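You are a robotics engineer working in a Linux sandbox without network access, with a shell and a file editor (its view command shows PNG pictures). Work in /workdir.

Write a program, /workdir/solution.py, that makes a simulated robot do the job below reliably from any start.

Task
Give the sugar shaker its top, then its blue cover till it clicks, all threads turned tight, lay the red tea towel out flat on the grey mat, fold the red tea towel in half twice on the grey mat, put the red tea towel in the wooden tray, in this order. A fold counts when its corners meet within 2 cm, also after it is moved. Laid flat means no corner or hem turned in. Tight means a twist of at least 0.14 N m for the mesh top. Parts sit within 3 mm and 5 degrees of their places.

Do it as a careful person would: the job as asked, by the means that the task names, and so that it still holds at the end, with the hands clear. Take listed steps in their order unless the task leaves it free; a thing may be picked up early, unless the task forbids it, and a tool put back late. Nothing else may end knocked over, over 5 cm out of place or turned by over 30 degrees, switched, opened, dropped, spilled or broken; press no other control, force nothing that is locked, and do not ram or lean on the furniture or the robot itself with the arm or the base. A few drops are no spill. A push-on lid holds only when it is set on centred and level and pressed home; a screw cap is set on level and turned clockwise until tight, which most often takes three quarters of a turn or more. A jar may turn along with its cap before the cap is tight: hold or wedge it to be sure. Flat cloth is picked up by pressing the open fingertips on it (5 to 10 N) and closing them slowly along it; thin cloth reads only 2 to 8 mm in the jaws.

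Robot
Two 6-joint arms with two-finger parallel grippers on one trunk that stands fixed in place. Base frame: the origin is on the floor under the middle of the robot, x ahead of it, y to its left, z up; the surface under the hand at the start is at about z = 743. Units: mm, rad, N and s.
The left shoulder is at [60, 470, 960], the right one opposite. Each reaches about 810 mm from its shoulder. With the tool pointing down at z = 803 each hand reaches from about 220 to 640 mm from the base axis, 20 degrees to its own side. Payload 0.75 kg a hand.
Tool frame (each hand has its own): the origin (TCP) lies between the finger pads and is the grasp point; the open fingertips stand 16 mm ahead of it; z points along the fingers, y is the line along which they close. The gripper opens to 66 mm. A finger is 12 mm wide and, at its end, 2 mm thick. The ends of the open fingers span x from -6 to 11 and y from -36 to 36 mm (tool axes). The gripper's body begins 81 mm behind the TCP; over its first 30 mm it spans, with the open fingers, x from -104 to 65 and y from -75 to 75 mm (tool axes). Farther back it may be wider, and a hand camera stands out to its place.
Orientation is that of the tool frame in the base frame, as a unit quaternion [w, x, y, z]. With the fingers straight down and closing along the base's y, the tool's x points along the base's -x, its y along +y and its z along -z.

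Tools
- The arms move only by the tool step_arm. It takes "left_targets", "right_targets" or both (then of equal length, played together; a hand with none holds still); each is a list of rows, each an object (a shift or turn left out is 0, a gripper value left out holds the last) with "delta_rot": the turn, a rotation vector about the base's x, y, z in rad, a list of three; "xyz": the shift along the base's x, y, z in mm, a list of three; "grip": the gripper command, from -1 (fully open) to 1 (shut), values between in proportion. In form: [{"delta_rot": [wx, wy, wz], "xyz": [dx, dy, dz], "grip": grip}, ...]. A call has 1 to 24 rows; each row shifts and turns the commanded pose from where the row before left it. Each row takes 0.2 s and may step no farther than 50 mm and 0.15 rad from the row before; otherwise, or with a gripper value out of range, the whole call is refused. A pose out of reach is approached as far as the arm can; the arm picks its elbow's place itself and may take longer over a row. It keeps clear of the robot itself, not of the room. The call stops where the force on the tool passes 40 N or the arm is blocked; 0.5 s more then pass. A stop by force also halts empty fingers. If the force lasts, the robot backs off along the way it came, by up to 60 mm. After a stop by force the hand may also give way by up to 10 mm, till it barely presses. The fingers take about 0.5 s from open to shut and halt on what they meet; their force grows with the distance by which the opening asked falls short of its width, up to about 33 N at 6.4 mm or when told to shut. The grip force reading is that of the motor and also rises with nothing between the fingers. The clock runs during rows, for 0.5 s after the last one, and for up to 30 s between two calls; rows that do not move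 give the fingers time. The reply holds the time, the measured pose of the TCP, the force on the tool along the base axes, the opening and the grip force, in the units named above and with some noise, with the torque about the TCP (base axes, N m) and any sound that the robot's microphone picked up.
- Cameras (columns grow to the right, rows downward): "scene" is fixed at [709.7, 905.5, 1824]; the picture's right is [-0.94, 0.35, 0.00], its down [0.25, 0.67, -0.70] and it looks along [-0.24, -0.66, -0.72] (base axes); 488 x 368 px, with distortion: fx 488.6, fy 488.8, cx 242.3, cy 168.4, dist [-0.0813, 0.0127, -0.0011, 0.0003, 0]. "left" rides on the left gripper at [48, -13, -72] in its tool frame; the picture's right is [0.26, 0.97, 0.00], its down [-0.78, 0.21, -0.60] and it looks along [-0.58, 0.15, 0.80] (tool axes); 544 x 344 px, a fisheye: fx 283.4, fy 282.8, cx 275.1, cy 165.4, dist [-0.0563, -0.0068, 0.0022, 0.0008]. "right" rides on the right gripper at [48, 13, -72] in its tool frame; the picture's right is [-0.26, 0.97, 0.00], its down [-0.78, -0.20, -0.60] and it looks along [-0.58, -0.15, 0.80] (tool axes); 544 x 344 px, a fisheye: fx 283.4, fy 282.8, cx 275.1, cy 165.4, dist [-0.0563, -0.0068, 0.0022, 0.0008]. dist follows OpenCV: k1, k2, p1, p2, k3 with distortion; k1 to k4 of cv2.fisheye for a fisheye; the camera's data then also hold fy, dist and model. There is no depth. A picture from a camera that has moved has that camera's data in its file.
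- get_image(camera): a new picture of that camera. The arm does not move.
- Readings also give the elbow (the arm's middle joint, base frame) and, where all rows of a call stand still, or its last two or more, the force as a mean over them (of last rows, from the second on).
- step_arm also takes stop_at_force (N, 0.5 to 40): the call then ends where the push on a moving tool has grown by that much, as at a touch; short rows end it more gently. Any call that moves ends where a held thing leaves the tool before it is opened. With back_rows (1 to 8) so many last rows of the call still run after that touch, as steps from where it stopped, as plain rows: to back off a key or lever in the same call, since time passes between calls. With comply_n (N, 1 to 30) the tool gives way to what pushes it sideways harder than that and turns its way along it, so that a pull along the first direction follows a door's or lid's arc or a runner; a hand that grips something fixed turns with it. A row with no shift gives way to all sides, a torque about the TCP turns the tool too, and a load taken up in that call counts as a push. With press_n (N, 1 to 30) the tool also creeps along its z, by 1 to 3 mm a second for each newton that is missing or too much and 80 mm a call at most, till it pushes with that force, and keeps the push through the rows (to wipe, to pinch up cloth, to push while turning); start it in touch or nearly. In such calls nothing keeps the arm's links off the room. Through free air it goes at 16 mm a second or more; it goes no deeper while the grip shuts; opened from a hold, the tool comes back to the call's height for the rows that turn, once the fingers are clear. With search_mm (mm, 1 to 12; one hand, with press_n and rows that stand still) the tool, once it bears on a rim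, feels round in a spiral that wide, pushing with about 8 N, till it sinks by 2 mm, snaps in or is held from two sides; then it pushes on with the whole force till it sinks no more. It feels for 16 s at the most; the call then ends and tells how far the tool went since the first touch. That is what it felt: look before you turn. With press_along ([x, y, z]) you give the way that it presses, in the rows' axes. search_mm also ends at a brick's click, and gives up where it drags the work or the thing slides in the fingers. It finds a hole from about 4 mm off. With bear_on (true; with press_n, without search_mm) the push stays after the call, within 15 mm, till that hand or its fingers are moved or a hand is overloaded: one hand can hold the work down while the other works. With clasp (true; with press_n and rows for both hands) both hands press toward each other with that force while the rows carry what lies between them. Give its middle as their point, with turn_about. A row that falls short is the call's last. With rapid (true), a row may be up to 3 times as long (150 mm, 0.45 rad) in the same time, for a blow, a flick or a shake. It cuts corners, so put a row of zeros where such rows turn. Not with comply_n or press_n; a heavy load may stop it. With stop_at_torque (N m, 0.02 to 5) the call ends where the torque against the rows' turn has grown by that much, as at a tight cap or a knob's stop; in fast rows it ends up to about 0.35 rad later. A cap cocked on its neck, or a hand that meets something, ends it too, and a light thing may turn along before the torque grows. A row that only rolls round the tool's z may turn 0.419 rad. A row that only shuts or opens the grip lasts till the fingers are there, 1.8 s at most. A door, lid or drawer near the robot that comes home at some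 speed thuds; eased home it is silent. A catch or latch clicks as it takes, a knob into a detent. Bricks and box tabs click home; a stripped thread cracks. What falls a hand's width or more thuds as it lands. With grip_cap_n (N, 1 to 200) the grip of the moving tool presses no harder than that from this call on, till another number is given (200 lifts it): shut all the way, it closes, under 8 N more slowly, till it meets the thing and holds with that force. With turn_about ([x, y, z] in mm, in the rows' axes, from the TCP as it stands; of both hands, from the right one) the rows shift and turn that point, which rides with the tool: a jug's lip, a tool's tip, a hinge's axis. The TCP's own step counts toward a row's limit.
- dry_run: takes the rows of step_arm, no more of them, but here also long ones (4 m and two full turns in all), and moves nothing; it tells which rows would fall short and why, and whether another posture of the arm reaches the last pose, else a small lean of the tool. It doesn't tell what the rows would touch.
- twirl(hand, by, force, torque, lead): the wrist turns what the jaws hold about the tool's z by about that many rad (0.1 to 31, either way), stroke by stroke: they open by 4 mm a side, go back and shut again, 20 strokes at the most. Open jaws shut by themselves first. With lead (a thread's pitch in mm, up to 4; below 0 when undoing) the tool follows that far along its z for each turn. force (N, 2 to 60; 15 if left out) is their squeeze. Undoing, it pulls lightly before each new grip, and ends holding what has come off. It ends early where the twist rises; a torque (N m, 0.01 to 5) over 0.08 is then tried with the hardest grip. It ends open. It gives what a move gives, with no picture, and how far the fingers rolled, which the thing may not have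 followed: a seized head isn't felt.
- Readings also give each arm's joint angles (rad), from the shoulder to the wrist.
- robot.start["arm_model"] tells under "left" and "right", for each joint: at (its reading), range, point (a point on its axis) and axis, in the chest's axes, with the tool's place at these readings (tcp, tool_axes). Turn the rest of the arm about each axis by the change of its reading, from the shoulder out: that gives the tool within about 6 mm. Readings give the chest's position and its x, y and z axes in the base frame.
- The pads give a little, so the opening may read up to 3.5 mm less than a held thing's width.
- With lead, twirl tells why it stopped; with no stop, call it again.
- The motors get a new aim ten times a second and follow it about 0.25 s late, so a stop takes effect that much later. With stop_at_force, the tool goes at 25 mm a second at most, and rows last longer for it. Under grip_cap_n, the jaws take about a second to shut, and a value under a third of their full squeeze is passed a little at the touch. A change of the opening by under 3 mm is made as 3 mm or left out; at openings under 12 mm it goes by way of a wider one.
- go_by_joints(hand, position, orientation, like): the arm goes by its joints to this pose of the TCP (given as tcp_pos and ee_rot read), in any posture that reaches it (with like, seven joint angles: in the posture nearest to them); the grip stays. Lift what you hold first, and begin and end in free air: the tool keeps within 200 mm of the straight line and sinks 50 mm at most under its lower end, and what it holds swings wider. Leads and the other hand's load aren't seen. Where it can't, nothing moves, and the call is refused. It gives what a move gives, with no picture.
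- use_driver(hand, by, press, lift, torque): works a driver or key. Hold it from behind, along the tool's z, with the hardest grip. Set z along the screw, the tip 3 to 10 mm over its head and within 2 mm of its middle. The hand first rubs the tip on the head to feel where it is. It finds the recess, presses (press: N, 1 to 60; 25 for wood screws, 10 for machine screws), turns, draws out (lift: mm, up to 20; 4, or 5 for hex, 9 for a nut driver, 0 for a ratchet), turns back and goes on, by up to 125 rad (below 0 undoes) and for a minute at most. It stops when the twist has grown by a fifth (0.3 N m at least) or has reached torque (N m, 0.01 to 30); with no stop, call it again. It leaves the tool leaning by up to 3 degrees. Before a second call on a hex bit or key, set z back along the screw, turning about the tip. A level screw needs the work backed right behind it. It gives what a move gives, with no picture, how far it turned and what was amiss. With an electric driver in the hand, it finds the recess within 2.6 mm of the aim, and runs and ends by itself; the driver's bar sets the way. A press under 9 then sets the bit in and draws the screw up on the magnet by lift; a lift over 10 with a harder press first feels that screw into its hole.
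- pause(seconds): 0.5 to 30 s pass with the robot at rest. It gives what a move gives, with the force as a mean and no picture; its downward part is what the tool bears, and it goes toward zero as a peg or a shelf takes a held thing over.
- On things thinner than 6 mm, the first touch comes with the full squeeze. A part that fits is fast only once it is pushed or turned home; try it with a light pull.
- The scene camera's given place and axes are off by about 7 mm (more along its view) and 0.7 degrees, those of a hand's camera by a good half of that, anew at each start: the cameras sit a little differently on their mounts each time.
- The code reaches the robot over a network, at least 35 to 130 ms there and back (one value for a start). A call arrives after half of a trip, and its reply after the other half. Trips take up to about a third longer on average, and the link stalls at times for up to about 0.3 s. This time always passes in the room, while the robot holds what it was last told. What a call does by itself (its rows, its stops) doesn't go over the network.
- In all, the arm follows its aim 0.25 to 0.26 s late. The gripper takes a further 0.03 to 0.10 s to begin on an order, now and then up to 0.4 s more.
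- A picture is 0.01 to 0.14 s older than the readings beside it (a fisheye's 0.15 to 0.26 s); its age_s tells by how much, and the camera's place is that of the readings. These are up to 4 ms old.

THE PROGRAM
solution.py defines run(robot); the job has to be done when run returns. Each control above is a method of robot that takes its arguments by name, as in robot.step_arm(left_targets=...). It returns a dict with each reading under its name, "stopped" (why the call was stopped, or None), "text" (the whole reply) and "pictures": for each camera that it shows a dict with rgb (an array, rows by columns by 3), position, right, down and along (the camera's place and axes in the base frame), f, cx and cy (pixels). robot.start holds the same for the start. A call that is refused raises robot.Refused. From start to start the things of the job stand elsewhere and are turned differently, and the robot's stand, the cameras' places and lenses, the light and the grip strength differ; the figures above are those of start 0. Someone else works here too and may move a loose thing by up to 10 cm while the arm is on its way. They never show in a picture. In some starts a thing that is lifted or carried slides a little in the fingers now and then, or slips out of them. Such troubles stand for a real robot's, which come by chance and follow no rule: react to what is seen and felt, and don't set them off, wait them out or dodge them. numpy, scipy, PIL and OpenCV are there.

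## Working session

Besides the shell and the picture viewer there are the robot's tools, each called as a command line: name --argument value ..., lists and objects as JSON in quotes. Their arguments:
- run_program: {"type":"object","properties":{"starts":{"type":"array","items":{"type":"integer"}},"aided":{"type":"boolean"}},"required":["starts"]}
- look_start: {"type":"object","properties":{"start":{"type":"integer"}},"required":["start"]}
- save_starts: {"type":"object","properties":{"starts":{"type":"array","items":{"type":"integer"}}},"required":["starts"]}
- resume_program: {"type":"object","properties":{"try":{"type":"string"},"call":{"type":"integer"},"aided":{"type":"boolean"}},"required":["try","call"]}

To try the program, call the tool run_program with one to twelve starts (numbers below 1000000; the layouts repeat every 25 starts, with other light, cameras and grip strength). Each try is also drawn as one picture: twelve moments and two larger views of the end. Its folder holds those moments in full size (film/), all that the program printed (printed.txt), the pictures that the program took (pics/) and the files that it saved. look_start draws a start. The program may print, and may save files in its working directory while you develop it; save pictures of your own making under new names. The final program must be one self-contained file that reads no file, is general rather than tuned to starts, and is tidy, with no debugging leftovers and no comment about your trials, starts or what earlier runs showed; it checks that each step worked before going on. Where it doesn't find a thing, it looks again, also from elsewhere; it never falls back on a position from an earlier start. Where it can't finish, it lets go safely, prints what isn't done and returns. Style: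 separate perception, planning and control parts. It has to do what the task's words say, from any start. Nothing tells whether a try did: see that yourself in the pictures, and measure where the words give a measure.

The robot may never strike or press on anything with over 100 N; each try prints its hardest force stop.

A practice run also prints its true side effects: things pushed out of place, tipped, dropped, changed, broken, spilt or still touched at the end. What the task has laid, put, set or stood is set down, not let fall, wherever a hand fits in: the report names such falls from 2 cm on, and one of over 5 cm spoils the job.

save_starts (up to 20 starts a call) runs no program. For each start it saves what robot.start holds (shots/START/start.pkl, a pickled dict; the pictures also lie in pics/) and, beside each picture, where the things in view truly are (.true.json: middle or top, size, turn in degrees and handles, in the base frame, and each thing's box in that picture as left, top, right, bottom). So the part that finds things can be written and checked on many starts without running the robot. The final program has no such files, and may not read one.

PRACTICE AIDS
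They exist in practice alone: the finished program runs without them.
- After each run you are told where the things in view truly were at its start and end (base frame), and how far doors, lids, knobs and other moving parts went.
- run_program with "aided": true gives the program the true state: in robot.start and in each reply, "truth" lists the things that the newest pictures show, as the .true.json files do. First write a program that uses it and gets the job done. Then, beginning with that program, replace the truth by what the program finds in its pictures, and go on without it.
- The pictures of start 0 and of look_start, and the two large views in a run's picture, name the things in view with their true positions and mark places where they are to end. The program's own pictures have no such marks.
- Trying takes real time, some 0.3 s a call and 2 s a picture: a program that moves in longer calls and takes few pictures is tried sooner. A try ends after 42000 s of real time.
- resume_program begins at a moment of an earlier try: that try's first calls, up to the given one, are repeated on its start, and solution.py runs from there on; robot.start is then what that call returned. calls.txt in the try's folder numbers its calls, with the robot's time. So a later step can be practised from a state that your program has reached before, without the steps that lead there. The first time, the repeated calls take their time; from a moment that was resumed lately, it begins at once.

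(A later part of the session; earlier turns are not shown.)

View /workdir/view/a.png

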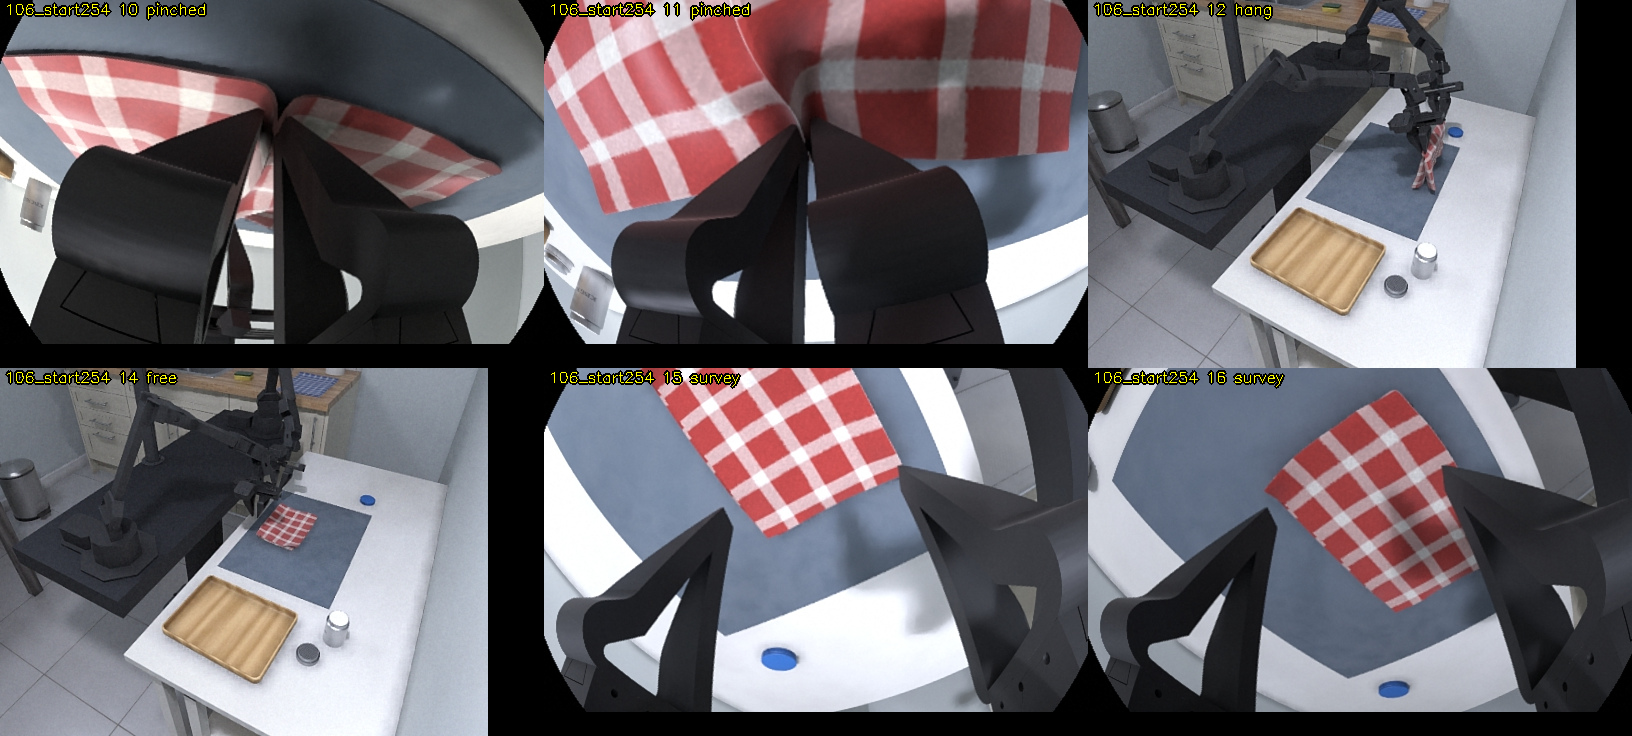

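```bash
cd /workdir && cat src/70_spread.py src/90_run.py
```

```text
# ======================================================================================
# Planning: spreading the towel
# ======================================================================================

HANG_POINT = np.array([390.0, 0.0, 1310.0])
HANGING_ROLL = -2.4
CATCH_Z = 860.0
FIRST_DROP = 330.0
LONGEST_DROP = 475.0
CATCH_INSET = 20.0
CORNER_OPENING = 44.0
CORNER_MARGINS = np.array([12.0, 9.0])
BEFORE_TABLE = -205.0
MAT_MARGIN = 16.0
DOG_EAR = 6.5
STRETCH_INSET = 22.0
STRETCH_FORCE = 3.0
OVERDRAW = np.array([6.0, 8.0])
OVERHANG = 42.0
FARTHEST_TOUCH = 705.0

# A hold on a corner: the angle from the tool's azimuth to the corner's bisector, how far inside the long and the short
# hem it is, and whether the cloth is pinched up into a ridge.
Hold = collections.namedtuple("Hold", "angle inset ridged")
CAUGHT = Hold(0.0, np.array([13.0, 20.0]), False)


def side_by_side(x, y, z, span, lean):
    return {hand: facing(hand, [x, y + SIDE[hand] * span / 2, z], lean) for hand in HANDS}


def hanging(hand, inward, roll, place=HANG_POINT, lean=1.4):
    """A hand that holds the towel up, rolled as far as the wrist goes so that a corner caught from below hangs unbent."""
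    roll *= 1 - 0.3 * (inward - 0.92)
    return tip_pose(place, tool_pose(np.zeros(3), -SIDE[hand] * inward, lean, -SIDE[hand] * roll))


def half_hanging(arm, roll, goal):
    """The pose half way between holding the towel from above and hanging it up, half way to the goal."""
    return hanging(arm.hand, 0.8, 0.6 * roll, (arm.tip + goal) / 2, 0.9)


def catch_lowest_corner(rig, holder, roll, drop):
    """Takes the hanging towel's lowest corner edge-on with the free hand; gives its distance from the grip."""
    catcher, grip = other(holder), HANG_POINT.copy()

    def turns(share):
        return np.radians(10 + 85 * share), np.radians(80 + 40 * share)

    def towel_frame(share):
        return frame(grip, turn(-SIDE[holder] * turns(share)[0] * UP))

    def holder_pose(share):
        return hanging(holder, turns(share)[0], roll, grip)

    def catching(share, tip, setback):
        pose = facing(catcher, carry(towel_frame(share), tip) + CATCH_INSET * UP, 1.3, turns(share)[1])
        return shifted(pose, -setback * unit(at_height(pose[:3, 2], 0)))

    def watching(share, tip, swing, distance):
        pose = facing(catcher, np.zeros(3), 0.95, turns(share)[1] + swing)
        eye = carry(towel_frame(share), tip) + 50 * UP - distance * unit(at_height(pose[:3, 2], 0))
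        return shifted(pose, eye - carry(pose, rig.calibration.seats[catcher][:3, 3]))

    def sightings(tip, stations, distance):
        """Looks from stations (share of the turn, swing round the tip); gives the tip and the sheet's heading."""
        eyes, guesses, widths = [], [], []
        for share, swing in stations:
            for further, aside in ((0.0, 0.0), (50.0, 0.0), (30.0, 40.0), (30.0, -40.0)):
                aim = at_height(np.clip(tip, -70, 70), np.clip(tip[2] - further, -LONGEST_DROP - 15, -200))
                view = watching(share, aim, swing, distance + further) @ frame([0.0, aside, 0.0])
                carry_cloth(rig, {holder: holder_pose(share), catcher: view}, [holder], rest=6)
                camera, to_towel = rig.look(catcher, hide_arms=False), inverse(towel_frame(share))
                found = lowest_tip(camera, at_height(carry(towel_frame(share), aim), grip[2]))
                if found is not None:
                    eyes.append(carry(to_towel, camera.position))
                    guesses.append(carry(to_towel, found[0]))
                    widths.append(found[1] / length(found[0] - camera.position))
                    tip = meeting_point(eyes, guesses)
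                    break
        if len(eyes) < 2 or length(tip[:2]) > 200 or not 150 < -tip[2] < LONGEST_DROP + 50:
            raise Failure("the hanging towel's lowest corner was not seen")
        return tip, sheet_heading([heading(tip - eye) for eye in eyes], np.array(widths) * length(tip - np.array(eyes)))

    rig.hold_still([catcher], [OPEN])
    tip, sheet = sightings(-drop * UP, [(share, 0.0) for share in (0.9, 0.5, 0.1)], 270.0)
    edge_on = min(np.linspace(0, 1, 21), key=lambda share: abs(np.sin(SIDE[holder] * sum(turns(share)) - sheet)))
    crosswise = np.clip(edge_on + (0.6 if edge_on < 0.5 else -0.6), 0, 1)
    grip[2] = np.clip(CATCH_Z - tip[2], grip[2] - 100, grip[2])
    for share in (edge_on, edge_on, crosswise, crosswise):
        while share > 0.5 and not rig.arms[catcher].reaches(watching(share, tip, 0.0, 230.0)):
            share -= 0.05
        swing = 0.38 if share < 0.42 and rig.arms[catcher].reaches(watching(share, tip, 0.38, 250.0)) else -0.38
        carry_cloth(rig, {holder: holder_pose(share), catcher: watching(share, tip, swing, 250.0)}, [holder], rest=4)
        tip = sightings(tip, [(share, swing), (share, 0.0)], 230.0)[0]
        rig.move({catcher: catching(share, tip, 110.0)})
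        rig.settle({catcher: [catching(share, tip, 70.0), catching(share, tip, -18.0)]}, tolerance=4.0, speed=120.0)
        rig.hold_still([catcher], [SHUT, None, None])
        if holds_cloth(rig.arms[catcher]):
            rig.arms[catcher].hold = CAUGHT
            return length(tip)
        rig.hold_still([catcher], [OPEN])
        rig.move({catcher: catching(share, tip, 110.0)})
    raise Failure("the hanging towel's lowest corner was missed")


def bring_level(rig, holder, roll, span):
    """Brings both hands, each with its corner, to the same height."""
    catcher, level = other(holder), side_by_side(HANG_POINT[0], 0.0, 1100.0, 0.75 * span, 0.3)
    carry_cloth(rig, through({holder: half_hanging(rig.arms[holder], roll, level[holder][:3, 3]),
                              catcher: blend(rig.arms[catcher].pose, level[catcher], 0.5)}, level), HANDS)


def hand_over(rig, holder, roll):
    """Leaves the towel to the other hand, which hangs it up."""
    taker, aside = other(holder), facing(holder, [HANG_POINT[0], SIDE[holder] * 300, 1080], 0.6)
    rig.hold_still([holder], [OPEN])
    carry_cloth(rig, {holder: aside}, [taker])
    carry_cloth(rig, {taker: [half_hanging(rig.arms[taker], roll, HANG_POINT), hanging(taker, 1.5, roll)]}, [taker])


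def holding_corner(arm, tip, inward):
    """The pose in which a held corner points along a level direction into the towel."""
    return arm.leaned(tip, tool_pose(np.zeros(3), heading(inward) - arm.hold.angle))


def pinch_corners(rig, end, corners):
    """Pinches corners of the far (end 1) or near (-1) long hem along that hem, while the inner fingers stay put."""
    poses, shifts = {}, {}
    for hand, corner in corners.items():
        hem, side = (level_direction(heading(corner.inward) + sign * end * SIDE[hand] * np.pi / 4) for sign in (1, -1))
        shifts[hand] = CORNER_OPENING / 2 * hem
        poses[hand] = pinch_pose(rig.arms[hand], corner.tip + (CORNER_MARGINS @ [side, hem] + shifts[hand])[:2], heading(hem))
    if not pinch(rig, poses, CORNER_OPENING, shifts=shifts):
        return False
    for hand, corner in corners.items():
        azimuth = heading(poses[hand][:3, 1]) - np.pi / 2
        rig.arms[hand].hold = Hold(heading(corner.inward) - azimuth, CORNER_MARGINS + [2.0, CORNER_OPENING], True)
    return True


def take_corner(rig, hand, corner, ends=(1, 1, 1)):
    """Pinches a corner after a close look at it; the ends say along which of its hems each try closes."""
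    for end in ends:
        corner = ClothMap(look_down(rig, {hand: corner.tip + 30 * corner.inward}, 200.0)).corner(corner.tip, corner.inward)
        if pinch_corners(rig, end, {hand: corner}):
            return
    raise Failure("the fingers closed without the towel")


def take_by_middle(rig, cloth):
    hand = nearest_hand(rig, cloth.centre)
    retire(rig, [other(hand)])
    if not pinch(rig, {hand: pinch_inside(cloth, rig.arms[hand], 44.0)}, 44.0):
        raise Failure("the fingers closed without the towel")
    return hand, FIRST_DROP


def take_by_corner(rig, cloth):
    hand, corner = min(itertools.product(HANDS, cloth.corners().values()),
                       key=lambda pair: 2 * pair[1].bluntness + ((rig.arms[pair[0]].distance(pair[1].tip) - 420) / 50) ** 2)
    retire(rig, [other(hand)])
    take_corner(rig, hand, corner, (1, -1, 1))
    return hand, LONGEST_DROP


def lift_towel(rig, cloth):
    """Picks the towel up, a heap by its middle and else by a corner, and hangs it up; gives the hand and the drop."""
    hand = nearest_hand(rig, cloth.centre)
    retire(rig, [other(hand)])
    cloth = ClothMap(cloth.cameras + look_twice(rig, hand, cloth.centre, 320.0), MAT_Z + 10)
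    if cloth.share < 0.04:
        raise Failure("the towel is not where it was seen")
    first, second = (take_by_middle, take_by_corner) if cloth.share < 0.48 else (take_by_corner, take_by_middle)
    try:
        hand, drop = first(rig, cloth)
    except Failure:
        hand, drop = second(rig, cloth)
    arm = rig.arms[hand]
    carry_cloth(rig, {hand: [lifted(rig, [hand], 130.0)[hand],
                             facing(hand, at_height((arm.tip + HANG_POINT) / 2, 1150.0), 1.0, 1.2),
                             hanging(hand, 1.5, 0.0)]}, [hand])
    return hand, drop


def lay_diagonal(rig, span):
    """Draws the towel by its taut diagonal onto the mat, so that both free corners show; the hands keep hold."""
    x, y = rig.calibration.mat[0] - MAT_SIZE[0] / 2 + MAT_MARGIN, max(rig.calibration.mat[1], 0.0)

    def station(x, height):
        return {hand: holding_corner(arm, [x, y + SIDE[hand] * (span - 4) / 2, MAT_Z + height], [0, -SIDE[hand]])
                for hand, arm in rig.arms.items()}

    carry_cloth(rig, through(station(450.0, 320.0), station(600.0, 275.0)), HANDS, rest=2)
    carry_cloth(rig, through(station(570.0, 235.0), station(x + 60, 40.0), station(x, 14.0)), HANDS, speed=140.0, rest=2)


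def flaps(camera, grips):
    """Of a towel doubled between two grips: the free end of each hand's long hem, and how surely its flap is on top."""
    long, short = TOWEL_SIZE[::-1] ** 2 / length(TOWEL_SIZE)
    ends, scores = {}, dict.fromkeys(HANDS, 0.0)
    for hand in HANDS:
        along = unit(grips[other(hand)] - grips[hand])
        across = SIDE[hand] * np.array([-along[1], along[0]])
        held = grips[hand] - CATCH_INSET * along
        try:
            ends[hand] = ClothMap([camera]).corner(held + long * along + 0.92 * np.sqrt(long * short) * across,
                                                   -across - 0.2 * along, 90.0)
        except Failure:
            continue
        hem = ends[hand].tip - held
        scores[hand] = stripes_along(camera, held + 0.28 * hem, held + 0.68 * hem, -SIDE[hand] * unit([-hem[1], hem[0]]))
    return ends, scores


def take_upper_flap(rig, favoured):
    """Moves one hand from the laid diagonal to the free corner on top; gives the other hand and whether it worked."""
    grips = {hand: arm.tip[:2] for hand, arm in rig.arms.items()}
    scores = flaps(rig.look("scene"), grips)[1]
    keeper = max(HANDS, key=lambda hand: scores[hand] + 0.1 * (hand == favoured))
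    free = other(keeper)
    let_go(rig, [free], 44.0)
    ends, scores = flaps(look_down(rig, {free: (grips[free] + grips[keeper]) / 2 + [110.0, 0.0]}, 300.0)[0], grips)
    if keeper not in ends or scores[keeper] < max(scores[free], 0.2):
        return keeper, False
    take_corner(rig, free, ends[keeper])
    return keeper, TOWEL_SIZE[0] < length(rig.arms[keeper].tip - rig.arms[free].tip) < TOWEL_SIZE[1]


def take_long_hem(rig, holder, drop):
    """Changes hands at the hanging towel's lowest corner till a diagonal is held, and from it gets a long hem."""
    roll, favoured = 0.0, None
    for count in range(7):
        span = catch_lowest_corner(rig, holder, roll, drop)
        bring_level(rig, holder, roll, span)
        holder = other(holder)
        if count and span > TOWEL_SIZE[1] + 30:
            lay_diagonal(rig, min(span, LONGEST_DROP) - CATCH_INSET)
            holder, taken = take_upper_flap(rig, favoured)
            if taken:
                return
            favoured = other(holder)
            carry_cloth(rig, lifted(rig, [holder], 200.0), [holder])
        roll, drop = HANGING_ROLL, LONGEST_DROP
        hand_over(rig, other(holder), roll)
    raise Failure("no long hem of the towel was caught")


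def towel_place(rig):
    """The frame of the spread towel's middle: on the mat, as near to the robot's middle as its margin lets it."""
    slack, mat = (MAT_SIZE - TOWEL_SIZE) / 2 - MAT_MARGIN, mat_frame(rig.calibration.mat)
    return mat @ frame([-slack[0], np.clip(-mat[1, 3], -slack[1], slack[1]), 0.0])


def lay_by_hem(rig, end):
    """Hangs the towel up by the held hem and draws it out flat: by the far hem over the table's edge, or by the near one."""
    place, finish = towel_place(rig), end * TOWEL_SIZE[0] / 2

    def station(x, height):
        return {hand: holding_corner(arm, carry(place, [x - end * arm.hold.inset[0],
                                                        SIDE[hand] * (TOWEL_SIZE[1] / 2 - arm.hold.inset[1]), height]),
                                     [-end, -SIDE[hand]])
                for hand, arm in rig.arms.items()}

    carry_cloth(rig, through(lifted(rig, HANDS, 70.0), station(-20.0, 230.0), station(-20.0, 310.0)), HANDS)
    if end > 0:
        route = [(BEFORE_TABLE + 12, 300.0), (BEFORE_TABLE + 12, 70.0), (BEFORE_TABLE + 120, 50.0)]
    else:
        route = [(min(220.0, 650.0 - place[0, 3]), 285.0), (125.0, 245.0), (40.0, 185.0)]
    carry_cloth(rig, through(*[station(*point) for point in route + [(finish - 30 * end, 35.0), (finish, 12.0)]]), HANDS,
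                speed=140.0)
    rig.settle(station(finish, 12.0), tolerance=3.0, speed=60.0)
    rig.move(station(finish, 4.0), speed=60.0)
    rig.hold_still(HANDS, [grip_for(12.0)])
    slide_fingers(rig, {hand: arm.hold.ridged * SIDE[hand] * CORNER_OPENING / 2 * place[:3, 1] for hand, arm in rig.arms.items()},
                  12.0, CORNER_OPENING + 4, 2.0, 8)
    rig.move(lifted(rig, HANDS, 80.0), speed=120.0)


def find_towel(rig):
    """A rough map of the towel: by the scene camera, or else by the hands' cameras."""
    retire(rig, HANDS)
    for y in (None, 420.0, 200.0):
        cameras = ([rig.look("scene")] if y is None else
                   look_down(rig, {hand: np.array([470.0, SIDE[hand] * y]) for hand in HANDS}, 380.0))
        try:
            cloth = ClothMap(cameras, MAT_Z + 15)
        except Failure:
            continue
        if cloth.share > 0.07:
            return cloth
    raise Failure("the red towel was not found")


def survey(rig, place, *stations):
    """Maps the towel from above; each station gives a point of the place's frame for each hand that looks."""
    rise(rig, list(stations[0]), 860.0)
    return ClothMap([camera for station in stations for camera in
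                     look_down(rig, {hand: carry(place, [*point, 0.0]) for hand, point in station.items()}, 230.0)])


def bluntest(corners):
    return max(corner.bluntness for corner in corners.values())


def lies_flat(rig, cloth, corners):
    """Whether the towel fills its whole rectangle, and that on the mat."""
    place, miss = fit_rectangle(corners, TOWEL_SIZE)
    tips = carry(inverse(mat_frame(rig.calibration.mat)), [at_height(corner.tip, MAT_Z) for corner in corners.values()])
    return (miss < 7.5 and bluntest(corners) < DOG_EAR and cloth.dent(place, TOWEL_SIZE) < 10
            and np.all(np.abs(tips[:, :2]) < MAT_SIZE / 2 + 12))


def hem_flaws(corners):
    """For both long hems: how much is missing of their length and of their corners."""
    return {end: abs(size - TOWEL_SIZE[1]) + 2 * max(corners[end, hand].bluntness for hand in HANDS)
            for end, size in zip((1, -1), side_lengths(corners)[1])}


def draw_over_edges(rig, corners):
    """Slides the towel past each edge of the mat and back, so that the edge catches and opens what is tucked under."""
    place, mat = fit_rectangle(corners, TOWEL_SIZE)[0], mat_frame(rig.calibration.mat)
    points = {hand: carry(place, [0.0, 0.3 * SIDE[hand] * TOWEL_SIZE[1], 3.0]) for hand in HANDS}
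    tips, trips = np.array([at_height(corner.tip, MAT_Z) for corner in corners.values()]), []
    for axis, sign in itertools.product((0, 1), (1, -1)):
        way = sign * mat[:3, axis]
        hindmost = max(np.sort(tips @ way)[2] - OVERHANG, *(point @ way + 8 for point in points.values()))
        steps = [step for step in np.arange(0.0, mat[:3, 3] @ way + MAT_SIZE[axis] / 2 - hindmost, 2.0)
                 if all(arm.distance(points[hand] + step * way) < FARTHEST_TOUCH for hand, arm in rig.arms.items())]
        trips.append(max(steps, default=0.0) * way)
    poses = {hand: upright(arm, points[hand]) for hand, arm in rig.arms.items()}
    for trip in trips + [np.zeros(3)]:
        poses = {hand: arm.leaned(points[hand] + trip, poses[hand]) for hand, arm in rig.arms.items()}
    touch_down(rig, poses, 0.0, STRETCH_FORCE)
    for trip, sign in itertools.product(trips, (1, -1)):
        slide_fingers(rig, dict.fromkeys(HANDS, sign * trip), 0.0, 0.0, STRETCH_FORCE, 12)
    rig.move(lifted(rig, HANDS, 80.0), speed=120.0)


def stretch_diagonal(rig, corners):
    """Draws the ends of the slacker diagonal apart under the fingertips."""
    end = min((1, -1), key=lambda end: length(corners[end, "left"].tip - corners[-end, "right"].tip))
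    place, poses, shifts = blend(fit_rectangle(corners, TOWEL_SIZE)[0], towel_place(rig), 0.25), {}, {}
    for hand, arm in rig.arms.items():
        corner, signs = corners[end * SIDE[hand], hand], np.array([end, 1.0]) * SIDE[hand]
        point = at_height(corner.tip + STRETCH_INSET * corner.inward, MAT_Z + 3)
        poses[hand] = arm.leaned(point, upright(arm, point))
        shifts[hand] = carry(place, [*signs * (TOWEL_SIZE / 2 + OVERDRAW), 0.0]) - at_height(corner.tip, MAT_Z)
    touch_down(rig, poses, 0.0, STRETCH_FORCE)
    slide_fingers(rig, shifts, 0.0, 0.0, STRETCH_FORCE)
    rig.move(lifted(rig, HANDS, 80.0), speed=120.0)


def smooth_towel(rig):
    """Opens and stretches the towel, or lays it anew by its better hem, till it is flat; gives its map."""
    end, lays, remedies = 1, 0, []
    while True:
        cloth = survey(rig, towel_place(rig), *({hand: (x, SIDE[hand] * y) for hand in HANDS} for x, y in ((115, 185), (-125, 165))))
        if cloth.share < 0.75:
            raise Failure("the towel did not open")
        corners = cloth.corners()
        if lies_flat(rig, cloth, corners):
            return cloth
        shortfall = np.max(TOWEL_SIZE - np.min(side_lengths(corners), axis=1))
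        turned_in = bluntest(corners) >= DOG_EAR or shortfall > (11 if remedies else 22)
        if len(remedies) < 5 and fit_rectangle(corners, TOWEL_SIZE)[1] < 52:
            remedies.append(draw_over_edges if turned_in and draw_over_edges not in remedies[-1:] else stretch_diagonal)
            remedies[-1](rig, corners)
            continue
        flaws = hem_flaws(corners)
        end = end if flaws[end] + 8 < flaws[-end] else -end
        if lays == 3 or flaws[end] > 45:
            raise Failure("the towel did not come to lie flat")
        lays, remedies = lays + 1, []
        if pinch_corners(rig, end, {hand: corners[end, hand] for hand in HANDS}):
            lay_by_hem(rig, end)


def spread_towel(rig):
    """Lays the towel out flat on the mat; gives its map."""
    take_long_hem(rig, *lift_towel(rig, find_towel(rig)))
    lay_by_hem(rig, 1)
    return smooth_towel(rig)


def put_towel_down(rig):
    """Lays the towel on the mat if a hand holds it up, lets go and takes the hands away."""
    idle, arm = sorted(rig.arms.values(), key=lambda arm: (holds_cloth(arm), arm.opening < THICKEST_GRIP, arm.tip[2]))
    hand, place = arm.hand, towel_place(rig)
    rig.hold_still([idle.hand], [OPEN])
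    retire(rig, [idle.hand])
    if arm.opening < THICKEST_GRIP and arm.tip[2] > MAT_Z + 30:
        rise(rig, [hand], 1100.0)
        rig.roll(hand, -arm.joints[5])
        route = [at_height(place[:3, 3] * [0.9, 0, 0], 1100.0), carry(place, [0.0, SIDE[hand] * 160, 15.0])]
        rig.move({hand: [arm.leaned(point, upright(arm, point)) for point in route]}, speed=170.0)
    rig.hold_still([hand], [OPEN])
    retire(rig, HANDS)


# ======================================================================================
# The job
# ======================================================================================

def run(robot):
    rig = Rig(robot)
    steps = [("get ready", lambda: persist(rig, lambda count: calibrate(rig), 2)),
             ("give the sugar shaker its top and its cover", lambda: assemble_shaker(rig)),
             ("lay out and fold the red tea towel and put it in the tray",
              lambda: persist(rig, lambda count: fold_and_store(rig), 16, put_towel_down))]
    try:
        while steps:
            steps[0][1]()
            del steps[0]
        retire(rig, HANDS)
    except Failure as failure:
        print("Stopped:", failure)
    for name, _ in steps:
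        print("Not done:", name)
```

```bash
cd /workdir && cat src/20_cloth_vision.py src/60_setup.py; cat dev/hooks2.py dev/x9.py dev/full.py dev/offrig.py
```

```text
# ======================================================================================
# Perception: the towel
# ======================================================================================

def redness(camera):
    """How far each pixel's hue lies toward the towel's red; about 0 for the table, the mat and the wood."""
    red, green, blue = np.log(cv2.GaussianBlur(camera.rgb, (0, 0), 0.7) + 10.0).transpose(2, 0, 1)
    hue = red + blue - 2 * green
    plain = (np.abs(hue) < 0.09) & (green > np.log(80.0))
    hue = hue - (np.median(hue[plain]) if plain.any() else 0.0)
    return np.where((red > green + 0.05) & (red > np.log(45.0)), hue, 0.0).astype(np.float32)


Corner = collections.namedtuple("Corner", "tip inward bluntness")


class ClothMap:
    """The towel's footprint; nearer cameras count far more."""

    STEP = 1.5

    def __init__(self, cameras, z=MAT_Z + 2):
        self.cameras, self.grid = cameras, Grid(TABLE_AREA, self.STEP)
        points = np.dstack([self.grid.xy, np.full(self.grid.xy.shape[:2], z)])
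        votes = np.zeros(points.shape[:2])
        for camera in cameras:
            pixels, nearness = camera.project(points), (200 / length(points - camera.position)) ** 6
            valid, hue = camera.sees(pixels), sample(redness(camera), pixels)
            red = cv2.morphologyEx((hue > 0.1).astype(np.uint8), cv2.MORPH_OPEN, disc(1)) & valid
            cloth = cv2.morphologyEx(red, cv2.MORPH_CLOSE, disc(20))
            votes += cv2.erode(valid.astype(np.uint8), disc(3)) * nearness * (2.0 * cloth - 1)
        contours = cv2.findContours((votes > 0).astype(np.uint8), cv2.RETR_EXTERNAL, cv2.CHAIN_APPROX_NONE)[0]
        if not contours:
            raise Failure("the red towel is not in sight")
        contour = max(contours, key=cv2.contourArea)
        self.mask = cv2.drawContours(np.zeros(votes.shape, np.uint8), [contour], 0, 1, -1)
        beside_bare = cv2.dilate((votes < 0).astype(np.uint8), disc(2))[contour[:, 0, 1], contour[:, 0, 0]] > 0
        self.outline = self.grid.place(contour[beside_bare, 0])
        self.share = self.mask.sum() * self.STEP ** 2 / TOWEL_SIZE.prod()
        self.depths = cv2.distanceTransform(self.mask, cv2.DIST_L2, 5) * self.STEP

    @property
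    def centre(self):
        return self.grid.xy[self.mask > 0].mean(0)

    def depth(self, points):
        """How far inside the footprint these points lie."""
        return sample(self.depths, self.grid.cell(points))

    def dent(self, place, size):
        """How far the outline reaches into a rectangle at the most."""
        inside = np.abs((self.outline - place[:2, 3]) @ place[:2, :2])
        return np.min(size / 2 - inside, axis=1).max()

    def corner(self, near, inward, within=70.0):
        """The outline's tip near a point, the direction that halves it, and how much it lacks of a square corner."""
        close = self.outline[length(self.outline - near[:2]) < within]
        if len(close) < 20:
            raise Failure("a corner of the towel is not where it was expected")
        inward = unit(inward[:2])
        for _ in range(3):
            reach = close @ inward
            tip = close[reach < reach.min() + 2].mean(0)
            offsets = self.outline - tip
            ring, side = np.abs(length(offsets) - 50) < 25, offsets @ [-inward[1], inward[0]]
            hems = [offsets[ring & (sign * side > 0)].astype(np.float32) for sign in (1, -1)]
            if min(map(len, hems)) < 10:
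                break
            lines = np.array([cv2.fitLine(hem, cv2.DIST_HUBER, 0, 0.01, 0.01).reshape(2, 2) for hem in hems])
            inward = unit(np.sign(np.sum(lines[:, 0] * lines[:, 1], 1)) @ lines[:, 0] + 0.01 * inward)
        reach = close @ inward
        return Corner(tip, inward, np.ptp(close[reach < reach.min() + 6] @ [-inward[1], inward[0]]) / 2 - 6)

    def corners(self):
        """The four corners, by end (1 is far from the robot, -1 near) and by the hand on whose side they lie."""
        box = cv2.boxPoints(cv2.minAreaRect(self.grid.xy[self.mask > 0].astype(np.float32)))
        corners = {}
        for end, hand in itertools.product((1, -1), HANDS):
            index = np.argmax((box - box.mean(0)) @ [end / np.ptp(box[:, 0]), SIDE[hand] / np.ptp(box[:, 1])])
            sides = unit(box[[index - 1, index - 3]] - box[index])
            nearest = self.outline[np.argmin(length(self.outline - box[index]))]
            corners[end, hand] = self.corner(nearest, sides.sum(0), 70.0)
        return corners


def fit_rectangle(corners, size):
    """The frame of the rectangle of this size that fits four corners best, and how far one lies off its place at the most."""
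    tips = np.array([at_height(corner.tip, MAT_Z) for corner in corners.values()])
    ideal = np.array([[end * size[0] / 2, SIDE[hand] * size[1] / 2, 0.0] for end, hand in corners])
    place = frame(tips.mean(0), turn(np.arctan2(np.cross(ideal, tips)[:, 2].sum(), np.sum(ideal * tips)) * UP))
    return place, length(carry(place, ideal) - tips).max()


def side_lengths(corners):
    """Of four corners: the lengths of the two sides that lead away from the robot, and of the two others."""
    return (np.array([length(corners[1, hand].tip - corners[-1, hand].tip) for hand in HANDS]),
            np.array([length(corners[end, "left"].tip - corners[end, "right"].tip) for end in (1, -1)]))


def stripes_along(camera, start, end, inward):
    """The share of the pattern's contrast, in a band inside a hem, that stays the same along that hem."""
    shade, best = np.log(camera.rgb[..., 1] + 10), 0.0
    for slant in np.linspace(-12, 12, 7):
        line = np.linspace(start - slant * inward, end + slant * inward, 60)
        band = line[:, None] + np.arange(8.0, 66.0, 2.0)[:, None] * inward
        pixels = camera.project(np.dstack([band, np.full(band.shape[:2], MAT_Z + 5)]))
        values, valid = sample(shade, pixels), camera.sees(pixels)
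        if valid.mean() > 0.5:
            values = (values - values[valid].mean()) * valid
            best = max(best, np.var(values.mean(0)) / (np.var(values) + 1e-9) / valid.mean())
    return best


def plaid_phase(cloth, corner, z):
    """How far a crossing of the plaid's stripes lies from a corner's tip along both hems, and the stripes' directions."""
    camera = min(cloth.cameras, key=lambda camera: length(camera.position[:2] - corner.tip))
    depths, fits = np.mgrid[14.0:92.0, 14.0:92.0].reshape(2, -1).T, []
    angles = 2 * np.pi * depths / PLAID_PERIOD
    waves = np.c_[np.sin(angles), np.cos(angles), np.ones(len(depths))]
    for twist in np.radians(np.arange(-16, 17, 2)):
        axes = turn((heading(corner.inward) - np.pi / 4 + twist) * UP)[:, :2].T
        pixels = camera.project(at_height(corner.tip, z) + depths[None] @ axes)
        red, green, _ = np.log(sample(camera.rgb, pixels)[0] + 10).T
        weights = camera.sees(pixels)[0] * np.exp(-(length(depths - 42) / 42) ** 2)
        terms = np.linalg.lstsq(waves * weights[:, None], (green - red) * weights, rcond=None)[0]
        misfit = length((waves @ terms - green + red) * weights) / (length(weights) + 1e-9)
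        fits.append((misfit, np.arctan2(terms[:2], terms[2:4]) * PLAID_PERIOD / (2 * np.pi), axes[:, :2]))
    return min(fits, key=lambda fit: fit[0])[1:]


def stacked_tips(cloth, stack, z, top_phase):
    """The corners that show in a stack from above: the uppermost by its plaid, and those that stick out under it."""
    phase, axes = plaid_phase(cloth, stack, z)
    close = cloth.outline[length(cloth.outline - stack.tip) < 50]
    return np.array([stack.tip + ((phase - top_phase + 11) % PLAID_PERIOD - 11) @ axes]
                    + [close[np.argmin(close @ level_direction(heading(stack.inward) + side)[:2])] for side in (-0.4, 0, 0.4)])


def crease_across(camera, corner):
    """How clearly a dark line runs across a corner of two layers, as where the upper one's tip is tucked under."""
    axes = turn((heading(corner.inward) - np.pi / 4) * UP)[:, :2].T
    points = at_height(corner.tip, MAT_Z + 3) + np.mgrid[-1:31:0.5, -1:31:0.5].transpose(1, 2, 0) @ axes
    shade = cv2.GaussianBlur(np.log(sample(camera.rgb, camera.project(points))[..., 0] + 10), (0, 0), 1.5)
    return cv2.filter2D(cv2.Sobel(shade, -1, 1, 1), -1, np.eye(13)[::-1].copy())[12:-12, 12:-12].max()


def relief(cameras, points):
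    """How high the plaid lies over a raster of points: where its pictures from several places agree best."""
    def blurred(values, width):
        return cv2.GaussianBlur(values.astype(np.float32), (0, 0), width)

    shades = [blurred(np.log((camera.rgb[..., 0] + 10) / (camera.rgb[..., 1] + 10)), 0.7) for camera in cameras]
    heights, scores = np.arange(-6.0, 32.0), []
    for height in heights:
        views = []
        for camera, shade in zip(cameras, shades):
            pixels = camera.project(points + height * UP)
            values, valid = sample(shade, pixels), camera.sees(pixels)
            views.append(((values - blurred(values * valid, 3) / (blurred(valid, 3) + 1e-3)) * valid, valid))
        sums = np.sum([(blurred(one * two, 5), np.sqrt(blurred(one ** 2 * in_two, 5) * blurred(two ** 2 * in_one, 5)))
                       for (one, in_one), (two, in_two) in itertools.combinations(views, 2)], axis=0)
        scores.append((sums[0] / (sums[1] + 1e-4)).ravel())
    return heights[0] + peak_offsets(np.transpose(scores))[0].reshape(points.shape[:2])


def lump_height(cameras, tips, z):
    """How far a packet bulges on average near the last of its four tips, as it does over a corner that is turned in."""
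    hems = unit(sorted(tips[1:3] - tips[3], key=length))
    points = at_height(tips[3], z) + np.mgrid[0:120:1.5, 0:120:1.5].transpose(1, 2, 0) @ np.pad(hems, ((0, 0), (0, 1)))
    heights = relief(cameras, points)[4:, 4:]
    return heights[:66, :46].mean() - np.percentile(heights, 25)


def lowest_tip(camera, grip):
    """A guess at the lowest point of the towel that hangs from the grip and its width just above, or None."""
    step, across = 1.5, unit(np.cross(grip - camera.position, UP))
    drop, side = np.meshgrid(np.arange(0.0, grip[2] - MAT_Z, step), np.arange(-180.0, 180.0, step), indexing="ij")
    points = grip + side[..., None] * across - drop[..., None] * UP
    pixels = camera.project(points)
    valid = camera.sees(pixels)
    red = cv2.morphologyEx((valid & (sample(redness(camera), pixels) > 0.1)).astype(np.uint8), cv2.MORPH_OPEN,
                           np.ones((3, 1), np.uint8))
    _, labels, stats, _ = cv2.connectedComponentsWithStats(cv2.morphologyEx(red, cv2.MORPH_CLOSE, disc(5)))
    towel = (labels > 0) & (stats[labels, cv2.CC_STAT_AREA] > 400)
    if not towel.any():
        return None
    rows, columns = np.nonzero(towel)
    row, column = rows.max(), int(np.median(columns[rows >= rows.max() - 1]))
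    if row + 5 > len(valid) or not valid[row:row + 5, max(column - 4, 0):column + 5].all():
        return None
    _, parts = cv2.connectedComponents(towel[max(row - 17, 0):row + 1].astype(np.uint8))
    own = parts[-1][towel[row]][0]
    return points[row, column], step * np.sum(parts[0] == own)


def meeting_point(eyes, guesses):
    """The point nearest to the lines of sight from the eyes through the guesses, as low as the lowest line passes."""
    eyes, guesses = np.array(eyes), np.array(guesses)
    rays, distances = unit(guesses - eyes), length(guesses - eyes)
    weights = (np.eye(3) - 0.999 * rays[:, :, None] * rays[:, None]) / distances[:, None, None] ** 2
    point = np.linalg.solve(weights.sum(0), np.einsum("nij,nj->i", weights, guesses))
    return at_height(point, np.min(eyes[:, 2] + rays[:, 2] * length(point - eyes)))


def sheet_heading(headings, widths):
    """The heading of an upright sheet that looks this wide along these headings."""
    candidates = np.radians(np.arange(0.0, 180.0, 3.0))
    shown = np.abs(np.sin(np.array(headings) - candidates[:, None]))
    return candidates[np.argmax(shown @ widths / length(shown))]


# ======================================================================================
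# Perception: the tray
# ======================================================================================

def spot_tray(cameras, step):
    """The frame of the middle of the tray's floor, with x along its length, or None."""
    grid = Grid(TABLE_AREA, step)
    votes = np.zeros(grid.xy.shape[:2])
    for camera in cameras:
        colours, valid = grid.view(camera, TRAY_RIM_Z)
        red, green, blue = np.log((colours + 5) / table_white(camera)).transpose(2, 0, 1)
        wood = (green - blue > 0.15) & (red - green > 0.05) & (red - green < 1.5 * (green - blue)) & (red > -1.5)
        red_cloth = ((red + blue - 2 * green > 0.2) & (red - green > 0.3)).astype(np.uint8)
        covered = cv2.morphologyEx(cv2.morphologyEx(red_cloth, cv2.MORPH_OPEN, disc(1)), cv2.MORPH_CLOSE, disc(13 / step))
        votes += valid * np.where(covered, 0.3, 2.0 * wood - 1)
    votes = np.clip(votes, -1, 1)
    x, y, angle, score = best_rectangle(grid, votes, -votes, TRAY_SIZE, 15.0, np.radians(np.arange(-44, 45, 2)))
    return frame([x, y, TRAY_FLOOR_Z], turn(angle * UP)) if score > 0.4 else None

# ======================================================================================
# Planning: getting ready
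# ======================================================================================

TRAVEL_Z = 960.0


def rest_pose(hand):
    return tool_pose([340.0, SIDE[hand] * 600.0, 1020.0], SIDE[hand] * 0.3)


def viewing_pose(rig, hand, eye, target, azimuth):
    """The tool pose that puts its camera at the eye, aimed at the target, with the fingers toward the azimuth."""
    along = unit(np.asarray(target, float) - eye)
    right = unit(np.cross(level_direction(azimuth), along))
    camera = frame(eye, np.array([right, np.cross(along, right), along]).T)
    return camera @ inverse(rig.calibration.seats[hand])


def facing(hand, tip, lean, inward=np.pi / 2):
    """A pose in which the hand points from its own side toward the other hand's."""
    return tip_pose(tip, tool_pose(np.zeros(3), -SIDE[hand] * inward, lean))


def nearest_hand(rig, point):
    return min(HANDS, key=lambda hand: rig.arms[hand].distance(point))


def overlooking(rig, hand, target, height, swing=0.0, ahead=0.3):
    """A pose for a picture of a place on the table; the camera aims past it by a share of its height."""
    arm = rig.arms[hand]
    azimuth = arm.bearing(target) + swing
    target = at_height(target, MAT_Z)
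    for setback in (0.35, 0.6, 0.9, 1.3):
        eye = target + height * (UP - setback * level_direction(azimuth))
        pose = viewing_pose(rig, hand, eye, target + ahead * height * level_direction(azimuth), azimuth)
        if arm.reaches(pose):
            break
    return pose


def look_down(rig, targets, height, swing=0.0, ahead=0.3):
    """Pictures from above of one place for each hand; an arm whose wrist has flipped over is put right first."""
    retire(rig, [hand for hand in targets if abs(rig.arms[hand].joints[3]) > 2.3])
    rig.move({hand: overlooking(rig, hand, target, height, swing, ahead) for hand, target in targets.items()},
             grip=OPEN, rest=3)
    return [rig.look(hand) for hand in targets]


def look_twice(rig, hand, target, height):
    """Two pictures of one place that make up for what the fingers hide."""
    return [look_down(rig, {hand: target}, height, swing, ahead)[0] for swing, ahead in ((-0.4, 0.1), (0.4, 0.4))]


def rise(rig, hands, z=TRAVEL_Z - 40):
    """Lifts hands to a height, drawing them back where the reach asks, and unwinds their wrists."""
    lifts = {}
    for hand in hands:
        arm = rig.arms[hand]
        lift = shifted(arm.pose, UP * max(z - arm.position[2], 0))
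        while arm.chain.solve(lift, arm.joints)[1] > 0.5 and arm.distance(lift[:3, 3]) > 500:
            lift = shifted(lift, -15 * level_direction(arm.bearing(lift[:3, 3])))
        lifts[hand] = lift
    if any(pose_gap(lifts[hand], rig.arms[hand].pose)[0] > 5 for hand in hands):
        rig.move(lifts, speed=200.0)
    for hand in hands:
        if abs(rig.arms[hand].joints[5]) > 1.6 and abs(rig.arms[hand].joints[3]) < 0.8:
            rig.roll(hand, -rig.arms[hand].joints[5])


def retire(rig, hands):
    """Lifts hands and takes them out to their sides, in the usual posture."""
    hands = [hand for hand in hands if pose_gap(rig.arms[hand].pose, rest_pose(hand))[0] > 25]
    if hands:
        rise(rig, hands)
        rig.move({hand: rest_pose(hand) for hand in hands}, speed=240.0)
    for hand in hands:
        if abs(rig.arms[hand].joints[3]) > 1.5 or pose_gap(rig.arms[hand].pose, rest_pose(hand))[1] > 0.3:
            rig.untangle(hand, rest_pose(hand))


def calibrate(rig):
    """Finds the mat and calibrates the arms and cameras on it."""
    calibration = rig.calibration
    retire(rig, HANDS)
    shots = [rig.shot("scene")]
    calibration.mat = find_mat([shots[0][1]])
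    if calibration.mat is None:
        rig.move({hand: tool_pose([330.0, SIDE[hand] * 260.0, 1080.0], -SIDE[hand] * 1.1) for hand in HANDS}, rest=2)
        calibration.mat = find_mat([rig.shot(hand)[1] for hand in HANDS])
    if calibration.mat is None:
        raise Failure("the grey mat was not found")
    centre = at_height(calibration.mat, MAT_Z)
    stations = [(0, 330, 330, 0.0), (-170, 290, 250, 0.5), (-220, 170, 330, 0.0), (-150, 170, 210, -0.5),
                (-70, 210, 320, -0.6), (-40, 240, 200, 0.0), (20, 300, 250, 0.4)]
    for x, y, z, twist in stations:
        goals = {}
        for hand in HANDS:
            eye = centre + [x, SIDE[hand] * (y + 20), z]
            target = centre + [0.2 * x, 0.2 * SIDE[hand] * y, 0]
            goals[hand] = viewing_pose(rig, hand, eye, target, heading(target - eye) + SIDE[hand] * twist)
        rig.move(goals, speed=240.0, rest=3)
        shots += [rig.shot(hand) for hand in HANDS]
    agreeing = np.array(calibration.fit(shots))
    if min(np.median(agreeing[1::2]), np.median(agreeing[2::2])) < 20:
        raise Failure("the hand cameras could not be calibrated on the mat")

def ctext(c): return [(k.tip.round().astype(int).tolist(), round(float(k.bluntness))) for k in c.values()]
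def truth_line():
    if not STATE['truth']: return ''
    t = thing('red tea towel'); return f"TRUE {cs()} {sides()} top {t['top_z']} open {t['lies_open']} spread {spread4()}"
_corners = ClothMap.corners
def _logged_corners(self):
    c = _corners(self)
    place, miss = fit_rectangle(c, TOWEL_SIZE)
    extra = f"miss {miss:.0f} dent {self.dent(place, TOWEL_SIZE):.0f}" if self.share > 0.7 else ''
    note('>> SURVEY', extra, [round(float(k.bluntness)) for k in c.values()], [x.round().tolist() for x in side_lengths(c)], truth_line()); return c
ClothMap.corners = _logged_corners
hook('flaps', lambda r, cam, *a: f"{ {h: round(float(v), 2) for h, v in r[1].items()} }")
hook('smooth_towel', lambda r, *a: 'FLAT' if r else 'gave up')
hook('fold_lengthwise', lambda r, rig, *a: (STATE['truth'] and snap(rig, 'strip', 'scene'), 'STRIP ' + truth_line())[1])
hook('pin_end', lambda r, rig, *a: (STATE['truth'] and snap(rig, 'pin', 'left'), str(rig.arms['left'].tip.round()) + truth_line())[1])
hook('shovel_corner', lambda r, rig, *a: (STATE['truth'] and snap(rig, 'shovel', 'right'), f"w{rig.arms['right'].opening} " + truth_line())[1])
hook('find_tray', lambda r, rig, *a: f"{r[:2, 3]} {np.degrees(heading(r[:3, 0])):.0f}" + (f" true {to_cal(np.array(thing('wooden tray')['centre'], float))[:2]} {thing('wooden tray')['yaw'] + 90:.0f}" if STATE['truth'] else ''))
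hook('check_tray', lambda *a: 'DONE')
hook('put_towel_down')
_note = Rig.note
def _limited(self, reply):
    if STATE['t'] > LIMIT: raise KeyboardInterrupt('time')
    return _note(self, reply)
Rig.note = _limited
hook('stacked_tips', lambda r, *a: f"GAP {length(r[:, None] - r).max():.0f} true {spread4() if STATE['truth'] else ''}")
LIMIT = 800
def experiment(robot):
    rig = Rig(robot); calibrate(rig); save_cal(rig)
    persist(rig, lambda count: fold_and_store(rig), 12, put_towel_down)
    retire(rig, HANDS)
LIMIT = 2000
_calibrate = calibrate
def calibrate(rig): _calibrate(rig); save_cal(rig)
for _n in ('move_part', 'screw_on_top', 'click_on_cover', 'assemble_shaker'): hook(_n)
hook('screwing_stroke', lambda r, rig, hand, seat: f"{r[1]} j5 {rig.arms[hand].joints[5]:.2f} M {rig.arms[hand].moment[2]}")
exec(open('/workdir/src/90_run.py').read().replace('def run(', 'def experiment('))
from lib import *
class R: pass
def offrig(folder='086_start245'):
    d = pickle.load(open(f'/workdir/runs/{folder}/cal.pkl', 'rb')); r=R(); r.start=d['start']; return Rig(r)
```

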